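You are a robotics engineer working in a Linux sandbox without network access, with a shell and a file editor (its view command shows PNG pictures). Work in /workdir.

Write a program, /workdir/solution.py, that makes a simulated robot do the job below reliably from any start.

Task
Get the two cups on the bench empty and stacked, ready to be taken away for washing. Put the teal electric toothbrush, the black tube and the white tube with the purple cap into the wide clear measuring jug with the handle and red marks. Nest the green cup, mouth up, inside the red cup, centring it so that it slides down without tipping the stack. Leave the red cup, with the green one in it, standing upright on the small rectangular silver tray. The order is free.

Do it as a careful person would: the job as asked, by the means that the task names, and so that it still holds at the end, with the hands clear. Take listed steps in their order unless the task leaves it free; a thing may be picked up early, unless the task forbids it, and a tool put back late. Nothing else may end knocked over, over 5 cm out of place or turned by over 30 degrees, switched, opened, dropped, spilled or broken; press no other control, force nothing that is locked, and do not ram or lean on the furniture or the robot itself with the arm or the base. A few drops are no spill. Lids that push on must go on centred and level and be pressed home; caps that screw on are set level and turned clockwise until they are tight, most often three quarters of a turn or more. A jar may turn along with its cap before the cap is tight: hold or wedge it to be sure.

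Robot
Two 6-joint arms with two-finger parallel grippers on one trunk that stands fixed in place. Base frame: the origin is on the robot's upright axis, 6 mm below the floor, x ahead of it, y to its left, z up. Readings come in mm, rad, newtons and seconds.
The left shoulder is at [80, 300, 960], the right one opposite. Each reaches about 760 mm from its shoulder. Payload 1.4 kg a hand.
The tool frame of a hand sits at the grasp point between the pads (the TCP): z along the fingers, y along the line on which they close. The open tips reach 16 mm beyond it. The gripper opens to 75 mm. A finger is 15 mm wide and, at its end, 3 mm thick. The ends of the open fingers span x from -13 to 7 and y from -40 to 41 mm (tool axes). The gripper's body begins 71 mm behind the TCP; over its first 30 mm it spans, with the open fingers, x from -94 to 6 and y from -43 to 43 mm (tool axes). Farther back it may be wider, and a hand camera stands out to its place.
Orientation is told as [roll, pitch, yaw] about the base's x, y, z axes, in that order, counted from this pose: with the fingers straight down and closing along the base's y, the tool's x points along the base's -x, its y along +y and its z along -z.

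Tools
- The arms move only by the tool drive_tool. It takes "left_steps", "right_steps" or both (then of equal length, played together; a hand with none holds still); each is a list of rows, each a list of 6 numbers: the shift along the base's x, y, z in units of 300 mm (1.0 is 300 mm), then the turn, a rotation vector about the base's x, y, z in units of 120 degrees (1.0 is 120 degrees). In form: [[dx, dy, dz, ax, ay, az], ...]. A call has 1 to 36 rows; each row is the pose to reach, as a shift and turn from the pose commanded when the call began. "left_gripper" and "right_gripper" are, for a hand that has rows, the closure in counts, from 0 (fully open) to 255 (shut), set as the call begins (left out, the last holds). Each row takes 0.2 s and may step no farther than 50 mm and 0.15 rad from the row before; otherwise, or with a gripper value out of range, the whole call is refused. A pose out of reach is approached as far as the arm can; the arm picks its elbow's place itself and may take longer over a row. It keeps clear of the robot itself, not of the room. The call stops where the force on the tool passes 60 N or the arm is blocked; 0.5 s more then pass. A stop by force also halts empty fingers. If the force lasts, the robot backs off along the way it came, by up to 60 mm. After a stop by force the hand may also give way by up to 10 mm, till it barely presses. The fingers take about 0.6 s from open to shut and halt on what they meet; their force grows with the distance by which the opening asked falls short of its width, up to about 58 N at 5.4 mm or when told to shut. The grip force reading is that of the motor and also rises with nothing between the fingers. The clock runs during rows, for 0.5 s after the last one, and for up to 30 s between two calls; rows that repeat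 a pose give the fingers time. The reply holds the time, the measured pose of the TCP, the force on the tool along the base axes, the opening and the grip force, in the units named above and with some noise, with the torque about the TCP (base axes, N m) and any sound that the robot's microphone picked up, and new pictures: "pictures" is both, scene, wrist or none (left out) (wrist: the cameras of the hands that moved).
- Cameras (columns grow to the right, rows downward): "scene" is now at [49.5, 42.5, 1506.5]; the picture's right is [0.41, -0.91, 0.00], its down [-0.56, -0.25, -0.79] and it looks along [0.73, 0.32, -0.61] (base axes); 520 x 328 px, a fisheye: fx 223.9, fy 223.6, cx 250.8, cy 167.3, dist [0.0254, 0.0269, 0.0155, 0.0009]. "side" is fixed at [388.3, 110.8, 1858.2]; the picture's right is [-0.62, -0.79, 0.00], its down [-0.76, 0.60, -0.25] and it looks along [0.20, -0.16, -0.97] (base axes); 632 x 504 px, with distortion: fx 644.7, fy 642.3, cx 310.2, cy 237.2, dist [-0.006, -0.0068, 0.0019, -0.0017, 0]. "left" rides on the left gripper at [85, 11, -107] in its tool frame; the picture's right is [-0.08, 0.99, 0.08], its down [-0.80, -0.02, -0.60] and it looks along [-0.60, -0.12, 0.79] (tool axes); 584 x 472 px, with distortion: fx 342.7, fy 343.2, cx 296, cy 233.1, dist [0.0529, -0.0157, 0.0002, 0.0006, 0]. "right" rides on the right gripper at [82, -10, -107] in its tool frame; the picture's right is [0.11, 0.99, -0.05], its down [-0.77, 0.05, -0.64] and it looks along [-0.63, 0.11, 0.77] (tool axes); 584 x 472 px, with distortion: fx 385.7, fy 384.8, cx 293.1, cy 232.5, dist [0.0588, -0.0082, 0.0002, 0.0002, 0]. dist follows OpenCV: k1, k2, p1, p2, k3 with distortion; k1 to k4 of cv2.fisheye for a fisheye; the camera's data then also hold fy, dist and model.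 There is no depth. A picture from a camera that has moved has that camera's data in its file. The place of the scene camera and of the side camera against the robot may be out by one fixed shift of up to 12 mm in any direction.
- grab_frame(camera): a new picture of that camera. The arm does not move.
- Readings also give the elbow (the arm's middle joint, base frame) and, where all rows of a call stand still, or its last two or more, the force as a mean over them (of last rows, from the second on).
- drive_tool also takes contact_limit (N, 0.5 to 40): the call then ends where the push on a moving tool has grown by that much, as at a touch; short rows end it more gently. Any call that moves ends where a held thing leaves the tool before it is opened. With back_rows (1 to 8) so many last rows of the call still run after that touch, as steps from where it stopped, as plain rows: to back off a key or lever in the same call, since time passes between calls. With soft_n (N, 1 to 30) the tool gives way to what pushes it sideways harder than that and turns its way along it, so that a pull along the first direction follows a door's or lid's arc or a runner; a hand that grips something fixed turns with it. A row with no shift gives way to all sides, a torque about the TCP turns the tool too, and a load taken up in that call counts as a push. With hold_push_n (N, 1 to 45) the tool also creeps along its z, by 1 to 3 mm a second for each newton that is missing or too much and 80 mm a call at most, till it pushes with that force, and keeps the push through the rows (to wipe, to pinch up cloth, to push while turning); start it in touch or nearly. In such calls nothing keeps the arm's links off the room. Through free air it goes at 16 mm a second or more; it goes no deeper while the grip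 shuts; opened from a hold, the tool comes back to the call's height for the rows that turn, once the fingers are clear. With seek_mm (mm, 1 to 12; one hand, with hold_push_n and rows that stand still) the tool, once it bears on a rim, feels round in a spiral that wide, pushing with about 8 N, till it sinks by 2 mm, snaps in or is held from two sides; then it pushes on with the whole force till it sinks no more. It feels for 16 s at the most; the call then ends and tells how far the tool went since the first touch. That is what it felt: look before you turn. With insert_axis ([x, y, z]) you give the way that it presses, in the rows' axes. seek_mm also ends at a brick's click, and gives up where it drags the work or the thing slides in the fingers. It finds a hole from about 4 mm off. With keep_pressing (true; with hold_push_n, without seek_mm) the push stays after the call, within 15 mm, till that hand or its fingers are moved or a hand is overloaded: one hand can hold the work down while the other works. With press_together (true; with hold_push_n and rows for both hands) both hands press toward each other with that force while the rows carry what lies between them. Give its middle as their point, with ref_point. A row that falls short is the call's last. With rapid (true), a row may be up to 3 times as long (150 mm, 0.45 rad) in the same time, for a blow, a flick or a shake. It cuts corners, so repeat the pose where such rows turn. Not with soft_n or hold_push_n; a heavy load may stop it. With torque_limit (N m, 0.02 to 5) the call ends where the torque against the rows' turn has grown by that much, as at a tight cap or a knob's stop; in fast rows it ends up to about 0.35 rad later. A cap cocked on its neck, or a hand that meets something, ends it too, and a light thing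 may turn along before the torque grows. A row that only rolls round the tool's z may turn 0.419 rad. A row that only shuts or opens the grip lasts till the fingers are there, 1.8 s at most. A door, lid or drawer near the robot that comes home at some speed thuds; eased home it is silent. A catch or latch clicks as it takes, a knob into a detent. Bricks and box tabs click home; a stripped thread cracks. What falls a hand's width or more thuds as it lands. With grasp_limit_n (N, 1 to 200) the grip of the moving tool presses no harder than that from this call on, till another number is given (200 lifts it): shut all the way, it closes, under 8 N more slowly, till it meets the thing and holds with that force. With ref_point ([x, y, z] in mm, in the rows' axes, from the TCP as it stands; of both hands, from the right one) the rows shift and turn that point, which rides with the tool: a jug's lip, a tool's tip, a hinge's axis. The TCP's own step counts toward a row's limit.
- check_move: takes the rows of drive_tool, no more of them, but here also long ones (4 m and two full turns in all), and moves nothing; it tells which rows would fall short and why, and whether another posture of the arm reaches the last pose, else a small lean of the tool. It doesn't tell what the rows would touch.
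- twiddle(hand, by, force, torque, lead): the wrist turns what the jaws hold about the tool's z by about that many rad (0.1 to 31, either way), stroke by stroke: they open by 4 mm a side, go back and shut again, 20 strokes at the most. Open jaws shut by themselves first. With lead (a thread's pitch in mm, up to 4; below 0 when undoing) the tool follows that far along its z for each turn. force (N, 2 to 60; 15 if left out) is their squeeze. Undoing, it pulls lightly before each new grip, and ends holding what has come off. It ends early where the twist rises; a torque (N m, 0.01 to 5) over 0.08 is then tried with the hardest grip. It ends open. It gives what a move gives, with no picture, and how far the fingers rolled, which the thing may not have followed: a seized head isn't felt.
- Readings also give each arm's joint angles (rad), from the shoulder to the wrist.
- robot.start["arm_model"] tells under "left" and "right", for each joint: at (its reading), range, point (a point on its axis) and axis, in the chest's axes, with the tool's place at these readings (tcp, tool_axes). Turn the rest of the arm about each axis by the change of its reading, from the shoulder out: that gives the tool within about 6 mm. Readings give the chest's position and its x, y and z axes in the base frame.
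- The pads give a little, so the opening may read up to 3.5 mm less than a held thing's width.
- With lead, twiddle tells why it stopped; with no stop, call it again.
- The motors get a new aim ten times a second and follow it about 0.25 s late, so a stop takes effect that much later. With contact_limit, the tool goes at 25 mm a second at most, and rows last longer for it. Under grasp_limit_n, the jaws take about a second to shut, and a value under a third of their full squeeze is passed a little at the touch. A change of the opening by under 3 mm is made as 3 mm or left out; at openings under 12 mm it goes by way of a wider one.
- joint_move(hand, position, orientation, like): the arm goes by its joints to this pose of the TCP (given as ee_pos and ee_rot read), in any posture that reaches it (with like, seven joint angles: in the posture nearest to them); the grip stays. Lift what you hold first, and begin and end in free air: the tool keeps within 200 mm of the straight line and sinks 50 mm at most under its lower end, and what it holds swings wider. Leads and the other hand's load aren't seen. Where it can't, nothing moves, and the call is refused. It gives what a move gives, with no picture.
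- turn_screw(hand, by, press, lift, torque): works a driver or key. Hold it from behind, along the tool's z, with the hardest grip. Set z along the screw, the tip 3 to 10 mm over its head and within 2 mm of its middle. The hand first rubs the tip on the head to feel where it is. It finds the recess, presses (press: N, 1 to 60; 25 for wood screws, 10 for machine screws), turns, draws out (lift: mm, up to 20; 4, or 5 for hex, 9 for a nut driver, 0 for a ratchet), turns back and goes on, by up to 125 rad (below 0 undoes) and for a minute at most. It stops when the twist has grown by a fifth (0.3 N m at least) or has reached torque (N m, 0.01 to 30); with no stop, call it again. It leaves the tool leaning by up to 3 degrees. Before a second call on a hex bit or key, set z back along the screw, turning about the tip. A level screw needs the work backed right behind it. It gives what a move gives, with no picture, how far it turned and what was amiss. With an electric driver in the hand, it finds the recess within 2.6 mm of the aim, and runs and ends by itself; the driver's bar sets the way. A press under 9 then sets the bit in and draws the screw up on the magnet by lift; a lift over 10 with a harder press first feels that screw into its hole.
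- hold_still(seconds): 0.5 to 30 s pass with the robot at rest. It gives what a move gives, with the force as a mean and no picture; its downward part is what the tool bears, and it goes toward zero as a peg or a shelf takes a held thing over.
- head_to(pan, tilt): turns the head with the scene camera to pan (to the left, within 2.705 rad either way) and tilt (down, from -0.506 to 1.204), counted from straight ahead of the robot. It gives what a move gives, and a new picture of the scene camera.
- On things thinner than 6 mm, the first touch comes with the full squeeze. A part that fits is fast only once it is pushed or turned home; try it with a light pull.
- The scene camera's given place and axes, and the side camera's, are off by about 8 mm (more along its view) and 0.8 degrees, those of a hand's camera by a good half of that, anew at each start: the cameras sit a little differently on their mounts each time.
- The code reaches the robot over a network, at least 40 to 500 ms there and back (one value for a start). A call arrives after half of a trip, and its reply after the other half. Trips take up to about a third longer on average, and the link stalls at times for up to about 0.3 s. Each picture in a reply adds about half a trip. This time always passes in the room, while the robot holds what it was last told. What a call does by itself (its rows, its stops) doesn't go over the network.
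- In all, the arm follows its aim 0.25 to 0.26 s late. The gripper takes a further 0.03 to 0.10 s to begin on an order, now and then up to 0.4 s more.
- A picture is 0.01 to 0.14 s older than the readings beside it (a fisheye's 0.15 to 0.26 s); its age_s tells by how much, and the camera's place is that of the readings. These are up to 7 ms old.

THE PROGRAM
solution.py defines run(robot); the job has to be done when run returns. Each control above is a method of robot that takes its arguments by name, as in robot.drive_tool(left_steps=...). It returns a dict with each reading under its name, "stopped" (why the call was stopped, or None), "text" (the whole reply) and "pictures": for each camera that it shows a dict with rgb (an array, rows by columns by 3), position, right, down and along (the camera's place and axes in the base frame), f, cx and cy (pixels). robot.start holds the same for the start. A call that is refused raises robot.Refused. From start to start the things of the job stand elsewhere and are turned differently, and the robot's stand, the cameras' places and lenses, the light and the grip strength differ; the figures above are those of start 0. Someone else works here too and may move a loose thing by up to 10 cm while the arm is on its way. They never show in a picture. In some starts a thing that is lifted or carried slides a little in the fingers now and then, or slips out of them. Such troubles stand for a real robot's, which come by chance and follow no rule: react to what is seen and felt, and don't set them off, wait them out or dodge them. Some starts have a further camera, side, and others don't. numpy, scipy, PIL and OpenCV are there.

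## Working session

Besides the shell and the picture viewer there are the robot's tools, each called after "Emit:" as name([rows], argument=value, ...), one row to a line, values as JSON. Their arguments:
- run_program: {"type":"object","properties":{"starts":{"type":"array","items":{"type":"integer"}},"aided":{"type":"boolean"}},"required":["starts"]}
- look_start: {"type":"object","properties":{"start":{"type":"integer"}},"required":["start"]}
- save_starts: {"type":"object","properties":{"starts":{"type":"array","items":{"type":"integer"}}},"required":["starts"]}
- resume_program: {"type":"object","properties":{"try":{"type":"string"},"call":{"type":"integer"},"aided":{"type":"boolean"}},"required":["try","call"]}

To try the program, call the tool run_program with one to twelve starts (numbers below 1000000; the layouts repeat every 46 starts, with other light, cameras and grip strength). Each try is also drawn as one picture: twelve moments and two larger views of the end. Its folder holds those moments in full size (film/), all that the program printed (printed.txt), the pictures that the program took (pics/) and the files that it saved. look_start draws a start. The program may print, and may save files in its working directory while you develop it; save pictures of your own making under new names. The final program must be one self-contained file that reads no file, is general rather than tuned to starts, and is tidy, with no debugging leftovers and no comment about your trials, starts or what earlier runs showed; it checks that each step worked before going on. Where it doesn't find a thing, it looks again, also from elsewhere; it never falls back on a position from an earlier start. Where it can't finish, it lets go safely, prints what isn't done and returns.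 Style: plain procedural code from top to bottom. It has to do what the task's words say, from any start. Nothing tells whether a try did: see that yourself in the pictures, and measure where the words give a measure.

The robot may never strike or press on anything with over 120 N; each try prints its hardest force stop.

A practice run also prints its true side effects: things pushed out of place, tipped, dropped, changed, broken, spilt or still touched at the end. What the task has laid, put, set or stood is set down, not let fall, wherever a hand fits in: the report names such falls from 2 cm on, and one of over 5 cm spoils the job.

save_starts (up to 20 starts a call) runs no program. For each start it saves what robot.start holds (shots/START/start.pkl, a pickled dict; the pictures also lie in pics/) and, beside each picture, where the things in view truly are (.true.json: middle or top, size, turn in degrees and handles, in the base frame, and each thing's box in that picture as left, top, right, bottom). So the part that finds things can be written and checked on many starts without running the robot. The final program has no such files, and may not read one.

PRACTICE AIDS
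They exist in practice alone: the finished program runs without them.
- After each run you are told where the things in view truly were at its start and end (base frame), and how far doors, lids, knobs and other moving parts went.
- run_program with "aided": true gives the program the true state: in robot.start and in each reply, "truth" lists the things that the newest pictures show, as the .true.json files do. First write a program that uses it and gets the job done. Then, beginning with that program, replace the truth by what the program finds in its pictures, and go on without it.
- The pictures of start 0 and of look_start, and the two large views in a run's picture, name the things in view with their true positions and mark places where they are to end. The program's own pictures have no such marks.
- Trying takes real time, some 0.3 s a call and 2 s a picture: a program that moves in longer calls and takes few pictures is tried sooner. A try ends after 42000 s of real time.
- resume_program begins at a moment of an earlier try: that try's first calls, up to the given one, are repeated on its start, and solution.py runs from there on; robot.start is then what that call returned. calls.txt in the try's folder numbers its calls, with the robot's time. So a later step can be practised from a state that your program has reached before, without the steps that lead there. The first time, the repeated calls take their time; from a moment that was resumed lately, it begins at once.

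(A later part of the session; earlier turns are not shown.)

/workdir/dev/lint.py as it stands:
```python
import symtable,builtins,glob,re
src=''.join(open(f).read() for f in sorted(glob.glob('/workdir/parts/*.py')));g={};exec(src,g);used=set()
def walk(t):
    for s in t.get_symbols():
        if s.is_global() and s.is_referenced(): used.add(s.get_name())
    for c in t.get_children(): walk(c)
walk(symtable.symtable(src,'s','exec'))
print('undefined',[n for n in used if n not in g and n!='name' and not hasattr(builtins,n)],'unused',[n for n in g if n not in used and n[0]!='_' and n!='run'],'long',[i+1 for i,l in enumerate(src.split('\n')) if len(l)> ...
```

View /workdir/runs/015_start6/film.png

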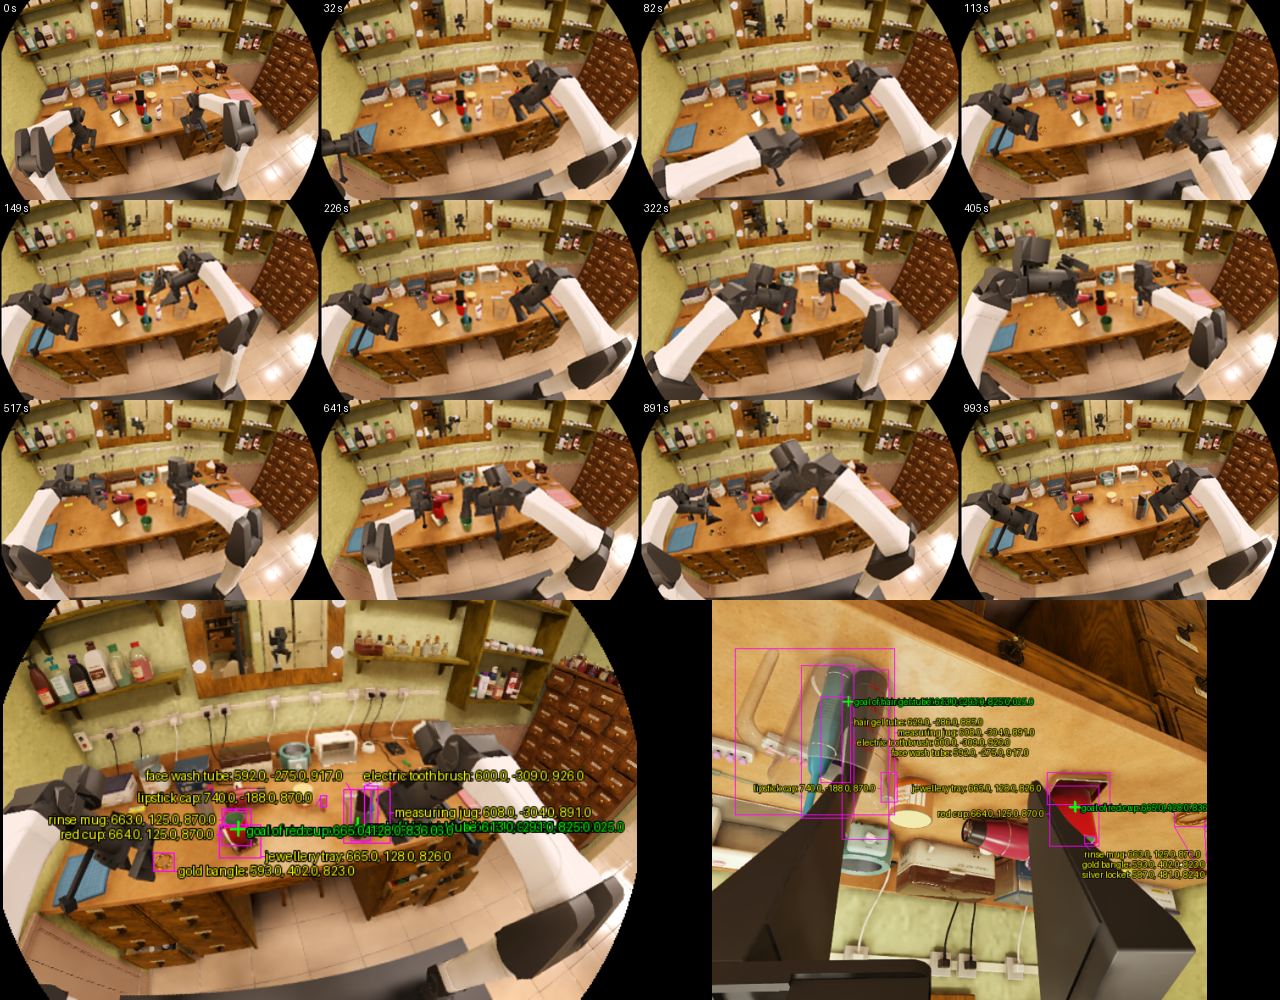

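Emit:
run_program(starts=[2,3,4,5,7,8,17,20], aided=true)

```text
start 2: the program ran to its end; ended at 1009 s after 338 calls; force stops 0; side effects: none; picture: runs/016_start2/film.png
truly, at the start (base frame, mm): electric toothbrush middle [502.0, 14.0, 933.0], turned 98.0 degrees; measuring jug middle [581.0, -283.0, 897.0], turned -161.0 degrees; face wash tube middle [645.0, 17.0, 924.0], turned 77.0 degrees; hair gel tube middle [569.0, -102.0, 887.0], turned -32.0 degrees; rinse mug middle [502.0, 14.0, 867.0], turned 98.0 degrees; red cup middle [645.0, 17.0, 872.0], turned 77.0 degrees; jewellery tray middle [612.0, 220.0, 832.0], turned 159.0 degrees; gold bangle middle [544.0, 455.0, 829.0], turned 95.0 degrees; silver locket middle [537.0, 534.0, 830.0], turned 95.0 degrees; polish drawer middle [560.0, 453.0, 703.0], slid to 0.0 (shut 0.0, open 240.0); toothbrush button middle [519.0, 17.0, 924.0], slid to -0.0 (shut 0.0, open 3.0); hair roller middle [587.0, -490.0, 697.0], turned -80.0 degrees; toothbrush head middle [509.0, 16.0, 1029.0], turned to 0.0 degrees (shut 0.0, open 360.0); water beaker middle [752.0, 314.0, 890.0], turned 95.0 degrees; hair roller middle [583.0, -539.0, 697.0], turned -85.0 degrees; wide middle drawer middle [601.0, -47.0, 721.0], slid to 0.0 (shut 0.0, open 240.0)
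truly, at the end (base frame, mm): electric toothbrush middle [592.0, -297.0, 932.0], turned 61.0 degrees; measuring jug middle [581.0, -283.0, 897.0], turned -161.0 degrees; face wash tube middle [573.0, -266.0, 923.0], turned 29.0 degrees; hair gel tube middle [615.0, -267.0, 891.0], turned -90.0 degrees; rinse mug middle [613.0, 216.0, 876.0], turned 133.0 degrees; red cup middle [613.0, 216.0, 876.0], turned 97.0 degrees; jewellery tray middle [612.0, 220.0, 832.0], turned 159.0 degrees; toothbrush head middle [599.0, -301.0, 1028.0], turned to 0.0 degrees (shut 0.0, open 360.0); toothbrush button middle [608.0, -306.0, 923.0], slid to -0.0 (shut 0.0, open 3.0); gold bangle middle [544.0, 455.0, 829.0], turned 95.0 degrees; silver locket middle [537.0, 534.0, 830.0], turned 95.0 degrees; water beaker middle [752.0, 314.0, 890.0], turned 95.0 degrees
truly, parts that move: polish drawer slides from 0 (shut) to 240 (open) mm: 0 at the start, 0 to 0 on the way, 0 at the end; toothbrush button slides from 0 (shut) to 3 (open) mm: -0 at the start, -0 to -0 on the way, -0 at the end; toothbrush head turns from 0 (shut) to 360 (open) degrees: 0 at the start, 0 to 0 on the way, 0 at the end; wide middle drawer slides from 0 (shut) to 240 (open) mm: 0 at the start, 0 to 0 on the way, 0 at the end; roller drawer slides from 0 (shut) to 240 (open) mm: 46.4 at the start, 46.4 to 46.4 on the way, 46.4 at the end; hair dryer switch turns from 0 (shut) to 50 (open) degrees: -0 at the start, -0 to -0 on the way, -0 at the end; roller heater switch turns from 0 (shut) to 50 (open) degrees: -0 at the start, -0 to -0 on the way, -0 at the end; wax heat dial turns from 0 (shut) to 140 (open) degrees: 0 at the start, 0 to 0 on the way, 0 at the end
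Trouble: not seen where expected: toothbrush @193
Trouble: not seen where expected: green cup @300
Done.

start 3: the program ran to its end; ended at 910 s after 331 calls; force stops 0; side effects: none; picture: runs/016_start3/film.png
truly, at the start (base frame, mm): electric toothbrush middle [519.0, 109.0, 928.0], turned 107.0 degrees; measuring jug middle [621.0, -77.0, 892.0], turned -89.0 degrees; face wash tube middle [631.0, 113.0, 919.0], turned 103.0 degrees; hair gel tube middle [508.0, 10.0, 882.0], turned -40.0 degrees; rinse mug middle [519.0, 109.0, 862.0], turned 107.0 degrees; red cup middle [631.0, 113.0, 867.0], turned 103.0 degrees; jewellery tray middle [627.0, 266.0, 827.0], turned 84.0 degrees; gold bangle middle [537.0, 505.0, 824.0], turned 97.0 degrees; toothbrush head middle [526.0, 112.0, 1024.0], turned to 0.0 degrees (shut 0.0, open 360.0); polish drawer middle [553.0, 504.0, 698.0], slid to 0.0 (shut 0.0, open 240.0); silver locket middle [528.0, 584.0, 825.0], turned 97.0 degrees; water beaker middle [740.0, 452.0, 885.0], turned 97.0 degrees; roller drawer middle [672.0, -494.0, 698.0], slid to 0.0 (shut 0.0, open 240.0); lipstick cap middle [758.0, -151.0, 871.0], turned -34.0 degrees; lipstick middle [758.0, -151.0, 853.0], turned -34.0 degrees; lip pencil middle [510.0, 387.0, 515.0], turned -83.0 degrees
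truly, at the end (base frame, mm): electric toothbrush middle [603.0, -77.0, 927.0], turned 119.0 degrees; measuring jug middle [621.0, -77.0, 892.0], turned -89.0 degrees; face wash tube middle [605.0, -42.0, 918.0], turned 37.0 degrees; hair gel tube middle [640.0, -52.0, 886.0], turned -71.0 degrees; rinse mug middle [642.0, 260.0, 871.0], turned 136.0 degrees; red cup middle [641.0, 260.0, 871.0], turned 134.0 degrees; jewellery tray middle [638.0, 266.0, 827.0], turned 82.0 degrees; toothbrush head middle [610.0, -73.0, 1023.0], turned to 0.0 degrees (shut 0.0, open 360.0); gold bangle middle [537.0, 505.0, 824.0], turned 97.0 degrees; silver locket middle [528.0, 584.0, 825.0], turned 97.0 degrees
truly, parts that move: toothbrush head turns from 0 (shut) to 360 (open) degrees: 0 at the start, 0 to 0 on the way, 0 at the end; polish drawer slides from 0 (shut) to 240 (open) mm: 0 at the start, 0 to 0 on the way, 0 at the end; roller drawer slides from 0 (shut) to 240 (open) mm: 0 at the start, 0 to 0 on the way, 0 at the end; wide middle drawer slides from 0 (shut) to 240 (open) mm: 0 at the start, 0 to 0 on the way, 0 at the end; toothbrush button slides from 0 (shut) to 3 (open) mm: -0 at the start, -0 to -0 on the way, -0 at the end; hair dryer switch turns from 0 (shut) to 50 (open) degrees: -0 at the start, -0 to -0 on the way, -0 at the end; wax heat dial turns from 0 (shut) to 140 (open) degrees: 0 at the start, 0 to 0 on the way, 0 at the end; roller heater switch turns from 0 (shut) to 50 (open) degrees: -0 at the start, -0 to -0 on the way, -0 at the end
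Trouble: not seen where expected: green cup @296
Done.

start 4: the program ran to its end; ended at 1238 s after 399 calls; force stops 0; side effects: rinse mug broken; picture: runs/016_start4/film.png
truly, at the start (base frame, mm): electric toothbrush middle [554.0, 83.0, 926.0], turned 67.0 degrees; measuring jug middle [664.0, -115.0, 890.0], turned 90.0 degrees; face wash tube middle [672.0, 58.0, 918.0], turned 96.0 degrees; hair gel tube middle [536.0, -65.0, 880.0], turned -38.0 degrees; rinse mug middle [554.0, 83.0, 861.0], turned 67.0 degrees; red cup middle [672.0, 58.0, 866.0], turned 96.0 degrees; jewellery tray middle [666.0, 209.0, 826.0], turned 20.0 degrees; gold bangle middle [656.0, 379.0, 823.0], turned 84.0 degrees; toothbrush head middle [561.0, 80.0, 1023.0], turned to 0.0 degrees (shut 0.0, open 360.0); silver locket middle [665.0, 458.0, 824.0], turned 84.0 degrees; wide middle drawer middle [616.0, -125.0, 714.0], slid to 0.0 (shut 0.0, open 240.0); polish drawer middle [671.0, 375.0, 696.0], slid to 0.0 (shut 0.0, open 240.0); lipstick cap middle [753.0, -260.0, 869.0], turned -96.0 degrees; lipstick middle [753.0, -260.0, 851.0], turned -96.0 degrees; red nail tips middle [770.0, -338.0, 831.0], turned -96.0 degrees; plum nail tips middle [755.0, -477.0, 831.0], turned -96.0 degrees
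truly, at the end (base frame, mm): electric toothbrush middle [641.0, -107.0, 925.0], turned 35.0 degrees; measuring jug middle [664.0, -115.0, 890.0], turned 90.0 degrees; face wash tube middle [652.0, -145.0, 917.0], turned -4.0 degrees; hair gel tube middle [681.0, -116.0, 884.0], turned -73.0 degrees; rinse mug middle [3355.0, 112902.0, -59981.0], turned -174.0 degrees; red cup middle [670.0, 211.0, 870.0], turned 134.0 degrees; jewellery tray middle [666.0, 209.0, 826.0], turned 20.0 degrees; toothbrush head middle [645.0, -113.0, 1022.0], turned to -100.2 degrees (shut 0.0, open 360.0); toothbrush button middle [651.0, -122.0, 917.0], slid to -0.0 (shut 0.0, open 3.0); gold bangle middle [656.0, 379.0, 823.0], turned 84.0 degrees; silver locket middle [665.0, 458.0, 824.0], turned 84.0 degrees
truly, parts that move: toothbrush head turns from 0 (shut) to 360 (open) degrees: 0 at the start, -100.2 to 0 on the way, -100.2 at the end; wide middle drawer slides from 0 (shut) to 240 (open) mm: 0 at the start, 0 to 0 on the way, 0 at the end; polish drawer slides from 0 (shut) to 240 (open) mm: 0 at the start, 0 to 0 on the way, 0 at the end; roller drawer slides from 0 (shut) to 240 (open) mm: 0 at the start, 0 to 0 on the way, 0 at the end; toothbrush button slides from 0 (shut) to 3 (open) mm: -0 at the start, -0 to -0 on the way, -0 at the end; hair dryer switch turns from 0 (shut) to 50 (open) degrees: -0 at the start, -0 to -0 on the way, -0 at the end; wax heat dial turns from 0 (shut) to 140 (open) degrees: 0 at the start, 0 to 0 on the way, 0 at the end; cleaner start button slides from 0 (shut) to 3 (open) mm: -0 at the start, -0 to -0 on the way, -0 at the end
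Trouble: the right arm: stopped in row 4 (right hand): the held thing left the tool; the commanded pose is now the measured one @157
Trouble: the right arm can't reach @167
Trouble: not seen where expected: toothbrush @176
Trouble: the green cup slipped out of the fingers @316
Trouble: the green cup can't be found @338
Trouble: the green cup can't be found @360
Not done: the green cup in the red cup

start 5: the program ran to its end; ended at 850 s after 316 calls; force stops 0; side effects: none; picture: runs/016_start5/film.png
truly, at the start (base frame, mm): electric toothbrush middle [541.0, 77.0, 938.0], turned 101.0 degrees; measuring jug middle [612.0, -200.0, 902.0], turned -22.0 degrees; face wash tube middle [663.0, 53.0, 930.0], turned 91.0 degrees; hair gel tube middle [527.0, -4.0, 892.0], turned -7.0 degrees; rinse mug middle [541.0, 77.0, 872.0], turned 101.0 degrees; red cup middle [663.0, 53.0, 877.0], turned 91.0 degrees; jewellery tray middle [614.0, 259.0, 838.0], turned 29.0 degrees; gold bangle middle [606.0, 383.0, 835.0], turned 90.0 degrees; polish drawer middle [582.0, 380.0, 708.0], slid to 39.0 (shut 0.0, open 240.0); silver locket middle [606.0, 462.0, 836.0], turned 90.0 degrees; toothbrush head middle [548.0, 79.0, 1035.0], turned to 0.0 degrees (shut 0.0, open 360.0); wide middle drawer middle [617.0, -123.0, 726.0], slid to 0.0 (shut 0.0, open 240.0); lipstick cap middle [766.0, -244.0, 881.0], turned -90.0 degrees; lipstick middle [766.0, -244.0, 863.0], turned -90.0 degrees; brush drawer middle [591.0, 380.0, 558.0], slid to 30.1 (shut 0.0, open 240.0); red nail tips middle [791.0, -319.0, 843.0], turned -90.0 degrees
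truly, at the end (base frame, mm): electric toothbrush middle [592.0, -216.0, 937.0], turned 102.0 degrees; measuring jug middle [612.0, -200.0, 902.0], turned -22.0 degrees; face wash tube middle [573.0, -186.0, 929.0], turned 69.0 degrees; hair gel tube middle [611.0, -183.0, 896.0], turned -60.0 degrees; rinse mug middle [616.0, 257.0, 881.0], turned 111.0 degrees; red cup middle [616.0, 258.0, 881.0], turned 151.0 degrees; jewellery tray middle [615.0, 258.0, 838.0], turned 29.0 degrees; toothbrush head middle [599.0, -214.0, 1034.0], turned to -0.0 degrees (shut 0.0, open 360.0); gold bangle middle [606.0, 383.0, 835.0], turned 90.0 degrees; silver locket middle [606.0, 462.0, 836.0], turned 90.0 degrees; polish drawer middle [582.0, 380.0, 708.0], slid to 39.0 (shut 0.0, open 240.0); lipstick cap middle [766.0, -244.0, 881.0], turned -90.0 degrees
truly, parts that move: polish drawer slides from 0 (shut) to 240 (open) mm: 39 at the start, 39 to 39 on the way, 39 at the end; toothbrush head turns from 0 (shut) to 360 (open) degrees: 0 at the start, 0 to 0 on the way, -0 at the end; wide middle drawer slides from 0 (shut) to 240 (open) mm: 0 at the start, 0 to 0 on the way, 0 at the end; brush drawer slides from 0 (shut) to 240 (open) mm: 30.1 at the start, 30.1 to 30.1 on the way, 30.1 at the end; toothbrush button slides from 0 (shut) to 3 (open) mm: -0 at the start, -0 to -0 on the way, -0 at the end; hair dryer switch turns from 0 (shut) to 50 (open) degrees: -0 at the start, -0 to -0 on the way, -0 at the end; wax heat dial turns from 0 (shut) to 140 (open) degrees: 0 at the start, 0 to 0 on the way, 0 at the end; cleaner start button slides from 0 (shut) to 3 (open) mm: -0 at the start, -0 to -0 on the way, -0 at the end
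Done.

start 7: the program ran to its end; ended at 874 s after 315 calls; force stops 0; side effects: none; picture: runs/016_start7/film.png
truly, at the start (base frame, mm): electric toothbrush middle [532.0, 4.0, 931.0], turned 87.0 degrees; measuring jug middle [552.0, -262.0, 895.0], turned -72.0 degrees; face wash tube middle [644.0, -19.0, 923.0], turned 68.0 degrees; hair gel tube middle [501.0, -93.0, 885.0], turned -110.0 degrees; rinse mug middle [532.0, 4.0, 865.0], turned 87.0 degrees; red cup middle [644.0, -19.0, 870.0], turned 68.0 degrees; jewellery tray middle [630.0, 264.0, 831.0], turned 132.0 degrees; nail polish cap middle [582.0, 336.0, 720.0], turned -90.0 degrees; nail polish cap middle [584.0, 376.0, 720.0], turned -86.0 degrees; nail polish middle [582.0, 336.0, 687.0], turned -90.0 degrees; gold bangle middle [638.0, 432.0, 828.0], turned 85.0 degrees; polish drawer middle [609.0, 432.0, 701.0], slid to 43.8 (shut 0.0, open 240.0); nail polish cap middle [598.0, 502.0, 720.0], turned -105.0 degrees; silver locket middle [645.0, 511.0, 829.0], turned 85.0 degrees; hair roller middle [518.0, -506.0, 695.0], turned -90.0 degrees; nail polish middle [598.0, 502.0, 687.0], turned -105.0 degrees
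truly, at the end (base frame, mm): electric toothbrush middle [530.0, -263.0, 930.0], turned 117.0 degrees; measuring jug middle [552.0, -262.0, 895.0], turned -72.0 degrees; face wash tube middle [530.0, -227.0, 922.0], turned 37.0 degrees; hair gel tube middle [562.0, -245.0, 889.0], turned -87.0 degrees; rinse mug middle [630.0, 259.0, 874.0], turned 108.0 degrees; red cup middle [630.0, 259.0, 874.0], turned 108.0 degrees; jewellery tray middle [630.0, 264.0, 831.0], turned 132.0 degrees; toothbrush head middle [537.0, -259.0, 1027.0], turned to 0.0 degrees (shut 0.0, open 360.0); gold bangle middle [638.0, 432.0, 828.0], turned 85.0 degrees; lipstick cap middle [690.0, -184.0, 874.0], turned -110.0 degrees; lipstick middle [690.0, -184.0, 856.0], turned -110.0 degrees; silver locket middle [645.0, 511.0, 829.0], turned 85.0 degrees
truly, parts that move: polish drawer slides from 0 (shut) to 240 (open) mm: 43.8 at the start, 43.8 to 43.8 on the way, 43.8 at the end; toothbrush head turns from 0 (shut) to 360 (open) degrees: 0 at the start, 0 to 0 on the way, 0 at the end; roller drawer slides from 0 (shut) to 240 (open) mm: 46.6 at the start, 46.6 to 46.6 on the way, 46.6 at the end; toothbrush button slides from 0 (shut) to 3 (open) mm: -0 at the start, -0 to -0 on the way, -0 at the end; wide middle drawer slides from 0 (shut) to 240 (open) mm: 0 at the start, 0 to 0 on the way, 0 at the end; hair dryer switch turns from 0 (shut) to 50 (open) degrees: -0 at the start, -0 to -0 on the way, -0 at the end; roller heater switch turns from 0 (shut) to 50 (open) degrees: -0 at the start, -0 to -0 on the way, -0 at the end; cleaner start button slides from 0 (shut) to 3 (open) mm: -0 at the start, -0 to -0 on the way, -0 at the end
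Done.

start 8: the program ran to its end; ended at 856 s after 329 calls; force stops 0; side effects: none; picture: runs/016_start8/film.png
truly, at the start (base frame, mm): electric toothbrush middle [540.0, -6.0, 934.0], turned 86.0 degrees; measuring jug middle [581.0, -240.0, 898.0], turned -171.0 degrees; face wash tube middle [658.0, -10.0, 925.0], turned 76.0 degrees; hair gel tube middle [559.0, -80.0, 888.0], turned -173.0 degrees; rinse mug middle [540.0, -6.0, 868.0], turned 86.0 degrees; red cup middle [658.0, -10.0, 873.0], turned 76.0 degrees; jewellery tray middle [601.0, 213.0, 833.0], turned -132.0 degrees; gold bangle middle [661.0, 370.0, 830.0], turned 84.0 degrees; silver locket middle [669.0, 450.0, 831.0], turned 84.0 degrees; polish drawer middle [676.0, 366.0, 704.0], slid to 0.0 (shut 0.0, open 240.0); toothbrush head middle [548.0, -6.0, 1030.0], turned to 0.0 degrees (shut 0.0, open 360.0); wide middle drawer middle [625.0, -134.0, 722.0], slid to 0.0 (shut 0.0, open 240.0); lipstick cap middle [619.0, 613.0, 719.0], turned -94.0 degrees; lipstick cap middle [736.0, -274.0, 877.0], turned -39.0 degrees; lipstick middle [736.0, -274.0, 859.0], turned -39.0 degrees; brush drawer middle [676.0, 366.0, 554.0], slid to 0.0 (shut 0.0, open 240.0)
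truly, at the end (base frame, mm): electric toothbrush middle [567.0, -226.0, 933.0], turned 21.0 degrees; measuring jug middle [581.0, -240.0, 898.0], turned -171.0 degrees; face wash tube middle [602.0, -215.0, 924.0], turned 126.0 degrees; hair gel tube middle [601.0, -252.0, 892.0], turned 150.0 degrees; rinse mug middle [603.0, 208.0, 877.0], turned 129.0 degrees; red cup middle [603.0, 208.0, 877.0], turned 126.0 degrees; jewellery tray middle [601.0, 213.0, 833.0], turned -132.0 degrees; gold bangle middle [661.0, 370.0, 830.0], turned 84.0 degrees; toothbrush head middle [569.0, -233.0, 1029.0], turned to 0.0 degrees (shut 0.0, open 360.0); silver locket middle [669.0, 450.0, 831.0], turned 84.0 degrees; toothbrush button middle [573.0, -243.0, 924.0], slid to -0.0 (shut 0.0, open 3.0); polish drawer middle [676.0, 366.0, 704.0], slid to 0.0 (shut 0.0, open 240.0); water beaker middle [848.0, 279.0, 890.0], turned 84.0 degrees; blue face cloth middle [692.0, 700.0, 828.0], its own corners [[807.0, 590.0, 828.0], [803.0, 808.0, 828.0], [583.0, 806.0, 828.0], [587.0, 588.0, 832.0]], 100% lying open; lipstick cap middle [736.0, -274.0, 877.0], turned -39.0 degrees; hair dryer middle [893.0, 25.0, 861.0], turned -96.0 degrees
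truly, parts that move: polish drawer slides from 0 (shut) to 240 (open) mm: 0 at the start, 0 to 0 on the way, 0 at the end; toothbrush head turns from 0 (shut) to 360 (open) degrees: 0 at the start, 0 to 0 on the way, 0 at the end; wide middle drawer slides from 0 (shut) to 240 (open) mm: 0 at the start, 0 to 0 on the way, 0 at the end; brush drawer slides from 0 (shut) to 240 (open) mm: 0 at the start, 0 to 0 on the way, 0 at the end; toothbrush button slides from 0 (shut) to 3 (open) mm: -0 at the start, -0 to -0 on the way, -0 at the end; hair dryer switch turns from 0 (shut) to 50 (open) degrees: -0 at the start, -0 to -0 on the way, -0 at the end; wax heat dial turns from 0 (shut) to 140 (open) degrees: 0 at the start, 0 to 0 on the way, 0 at the end
Trouble: not seen where expected: green cup @293
Trouble: the left arm finds no free way @327
Done.

start 17: the program ran to its end; ended at 1180 s after 433 calls; force stops 0; side effects: none; picture: runs/016_start17/film.png
truly, at the start (base frame, mm): electric toothbrush middle [564.0, 82.0, 928.0], turned 101.0 degrees; measuring jug middle [663.0, -208.0, 892.0], turned 96.0 degrees; face wash tube middle [694.0, 54.0, 919.0], turned 83.0 degrees; hair gel tube middle [543.0, -146.0, 882.0], turned -166.0 degrees; rinse mug middle [564.0, 82.0, 862.0], turned 101.0 degrees; red cup middle [694.0, 54.0, 867.0], turned 83.0 degrees; jewellery tray middle [749.0, 227.0, 827.0], turned 104.0 degrees; gold bangle middle [627.0, 373.0, 824.0], turned 92.0 degrees; silver locket middle [625.0, 453.0, 825.0], turned 92.0 degrees; toothbrush head middle [572.0, 83.0, 1024.0], turned to 0.0 degrees (shut 0.0, open 360.0); polish drawer middle [642.0, 371.0, 698.0], slid to 0.0 (shut 0.0, open 240.0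); wide middle drawer middle [624.0, -132.0, 716.0], slid to 30.3 (shut 0.0, open 240.0); lipstick cap middle [808.0, -247.0, 871.0], turned -88.0 degrees; lipstick middle [808.0, -247.0, 853.0], turned -88.0 degrees; brush drawer middle [642.0, 371.0, 548.0], slid to 0.0 (shut 0.0, open 240.0); water beaker middle [822.0, 354.0, 884.0], turned 92.0 degrees
truly, at the end (base frame, mm): electric toothbrush middle [681.0, -229.0, 927.0], turned 70.0 degrees; measuring jug middle [663.0, -208.0, 892.0], turned 96.0 degrees; face wash tube middle [638.0, -226.0, 918.0], turned 112.0 degrees; hair gel tube middle [672.0, -196.0, 886.0], turned -165.0 degrees; rinse mug middle [748.0, 226.0, 871.0], turned 153.0 degrees; red cup middle [748.0, 226.0, 871.0], turned 119.0 degrees; jewellery tray middle [749.0, 227.0, 827.0], turned 104.0 degrees; toothbrush head middle [688.0, -232.0, 1023.0], turned to 0.0 degrees (shut 0.0, open 360.0); gold bangle middle [627.0, 373.0, 824.0], turned 92.0 degrees; silver locket middle [625.0, 453.0, 825.0], turned 92.0 degrees
truly, parts that move: toothbrush head turns from 0 (shut) to 360 (open) degrees: 0 at the start, 0 to 0 on the way, 0 at the end; polish drawer slides from 0 (shut) to 240 (open) mm: 0 at the start, 0 to 0 on the way, 0 at the end; wide middle drawer slides from 0 (shut) to 240 (open) mm: 30.3 at the start, 30.3 to 30.3 on the way, 30.3 at the end; brush drawer slides from 0 (shut) to 240 (open) mm: 0 at the start, 0 to 0 on the way, 0 at the end; toothbrush button slides from 0 (shut) to 3 (open) mm: -0 at the start, -0 to -0 on the way, -0 at the end; hair dryer switch turns from 0 (shut) to 50 (open) degrees: -0 at the start, -0 to -0 on the way, -0 at the end; wax heat dial turns from 0 (shut) to 140 (open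) degrees: 0 at the start, 0 to 0 on the way, 0 at the end; cleaner start button slides from 0 (shut) to 3 (open) mm: -0 at the start, -0 to -0 on the way, -0 at the end
Done.

start 20: the program ran to its end; ended at 1043 s after 377 calls; force stops 0; side effects: none; picture: runs/016_start20/film.png
truly, at the start (base frame, mm): electric toothbrush middle [563.0, 41.0, 928.0], turned 80.0 degrees; measuring jug middle [648.0, -246.0, 892.0], turned 72.0 degrees; face wash tube middle [698.0, 30.0, 919.0], turned 107.0 degrees; hair gel tube middle [688.0, -64.0, 882.0], turned -177.0 degrees; rinse mug middle [563.0, 41.0, 862.0], turned 80.0 degrees; red cup middle [698.0, 30.0, 867.0], turned 107.0 degrees; jewellery tray middle [647.0, 308.0, 827.0], turned 176.0 degrees; nail polish cap middle [479.0, 334.0, 716.0], turned -86.0 degrees; nail polish cap middle [474.0, 375.0, 716.0], turned -75.0 degrees; nail polish cap middle [470.0, 417.0, 716.0], turned -75.0 degrees; gold bangle middle [570.0, 431.0, 824.0], turned 92.0 degrees; nail polish cap middle [474.0, 456.0, 716.0], turned -87.0 degrees; nail polish middle [523.0, 329.0, 683.0], turned -83.0 degrees; nail polish middle [520.0, 368.0, 683.0], turned -79.0 degrees; polish drawer middle [538.0, 427.0, 698.0], slid to 47.7 (shut 0.0, open 240.0); nail polish middle [521.0, 415.0, 683.0], turned -92.0 degrees
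truly, at the end (base frame, mm): electric toothbrush middle [613.0, -258.0, 927.0], turned 71.0 degrees; measuring jug middle [648.0, -246.0, 892.0], turned 72.0 degrees; face wash tube middle [652.0, -274.0, 918.0], turned 35.0 degrees; hair gel tube middle [644.0, -228.0, 886.0], turned 178.0 degrees; rinse mug middle [646.0, 307.0, 871.0], turned 107.0 degrees; red cup middle [646.0, 306.0, 871.0], turned 107.0 degrees; jewellery tray middle [647.0, 308.0, 827.0], turned 176.0 degrees; toothbrush head middle [621.0, -260.0, 1023.0], turned to -0.0 degrees (shut 0.0, open 360.0); gold bangle middle [570.0, 431.0, 824.0], turned 92.0 degrees; silver locket middle [568.0, 510.0, 825.0], turned 92.0 degrees; lipstick cap middle [734.0, -186.0, 871.0], turned -59.0 degrees; polish drawer middle [538.0, 427.0, 698.0], slid to 47.7 (shut 0.0, open 240.0)
truly, parts that move: polish drawer slides from 0 (shut) to 240 (open) mm: 47.7 at the start, 47.7 to 47.7 on the way, 47.7 at the end; wide middle drawer slides from 0 (shut) to 240 (open) mm: 0 at the start, 0 to 0 on the way, 0 at the end; toothbrush head turns from 0 (shut) to 360 (open) degrees: 0 at the start, 0 to 0 on the way, -0 at the end; toothbrush button slides from 0 (shut) to 3 (open) mm: -0 at the start, -0 to -0 on the way, -0 at the end; hair dryer switch turns from 0 (shut) to 50 (open) degrees: -0 at the start, -0 to -0 on the way, -0 at the end; wax heat dial turns from 0 (shut) to 140 (open) degrees: 0 at the start, 0 to 0 on the way, 0 at the end; roller heater switch turns from 0 (shut) to 50 (open) degrees: -0 at the start, -0 to -0 on the way, -0 at the end; cleaner start button slides from 0 (shut) to 3 (open) mm: -0 at the start, -0 to -0 on the way, -0 at the end
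Trouble: not seen where expected: toothbrush @193
Trouble: the red cup slipped out of the fingers @230
Trouble: not seen where expected: green cup @340
Done.
```

```bash
cd /workdir; ls; ls runs | tail -30; wc -l parts/*.py; cat dev/build.sh
```

```text
cache
dev
parts
pics
runs
shots
solution.py
start0
005_start4
005_start5
005_start7
006_start0
007_start0
008_start0
009_start0
010_start1
010_start2
010_start3
011_start1
011_start2
012_start2
012_start3
013_start0
013_start1
013_start2
013_start3
014_start0
014_start1
015_start1
015_start6
016_start17
016_start2
016_start20
016_start3
016_start4
016_start5
016_start7
016_start8
  253 parts/1_head.py
   95 parts/2_shapes.py
  182 parts/3_pictures.py
  175 parts/4_find.py
  316 parts/5_plan.py
  127 parts/6_move.py
  351 parts/7_act.py
 1499 total
#!/bin/bash
# build.sh [final]
cd /workdir; cat parts/*.py > solution.py; [ "$1" = final ] || cat dev/wrap.py >> solution.py; python3 -c "exec(open('solution.py').read())" && wc -l solution.py
python3 dev/lint.py
```

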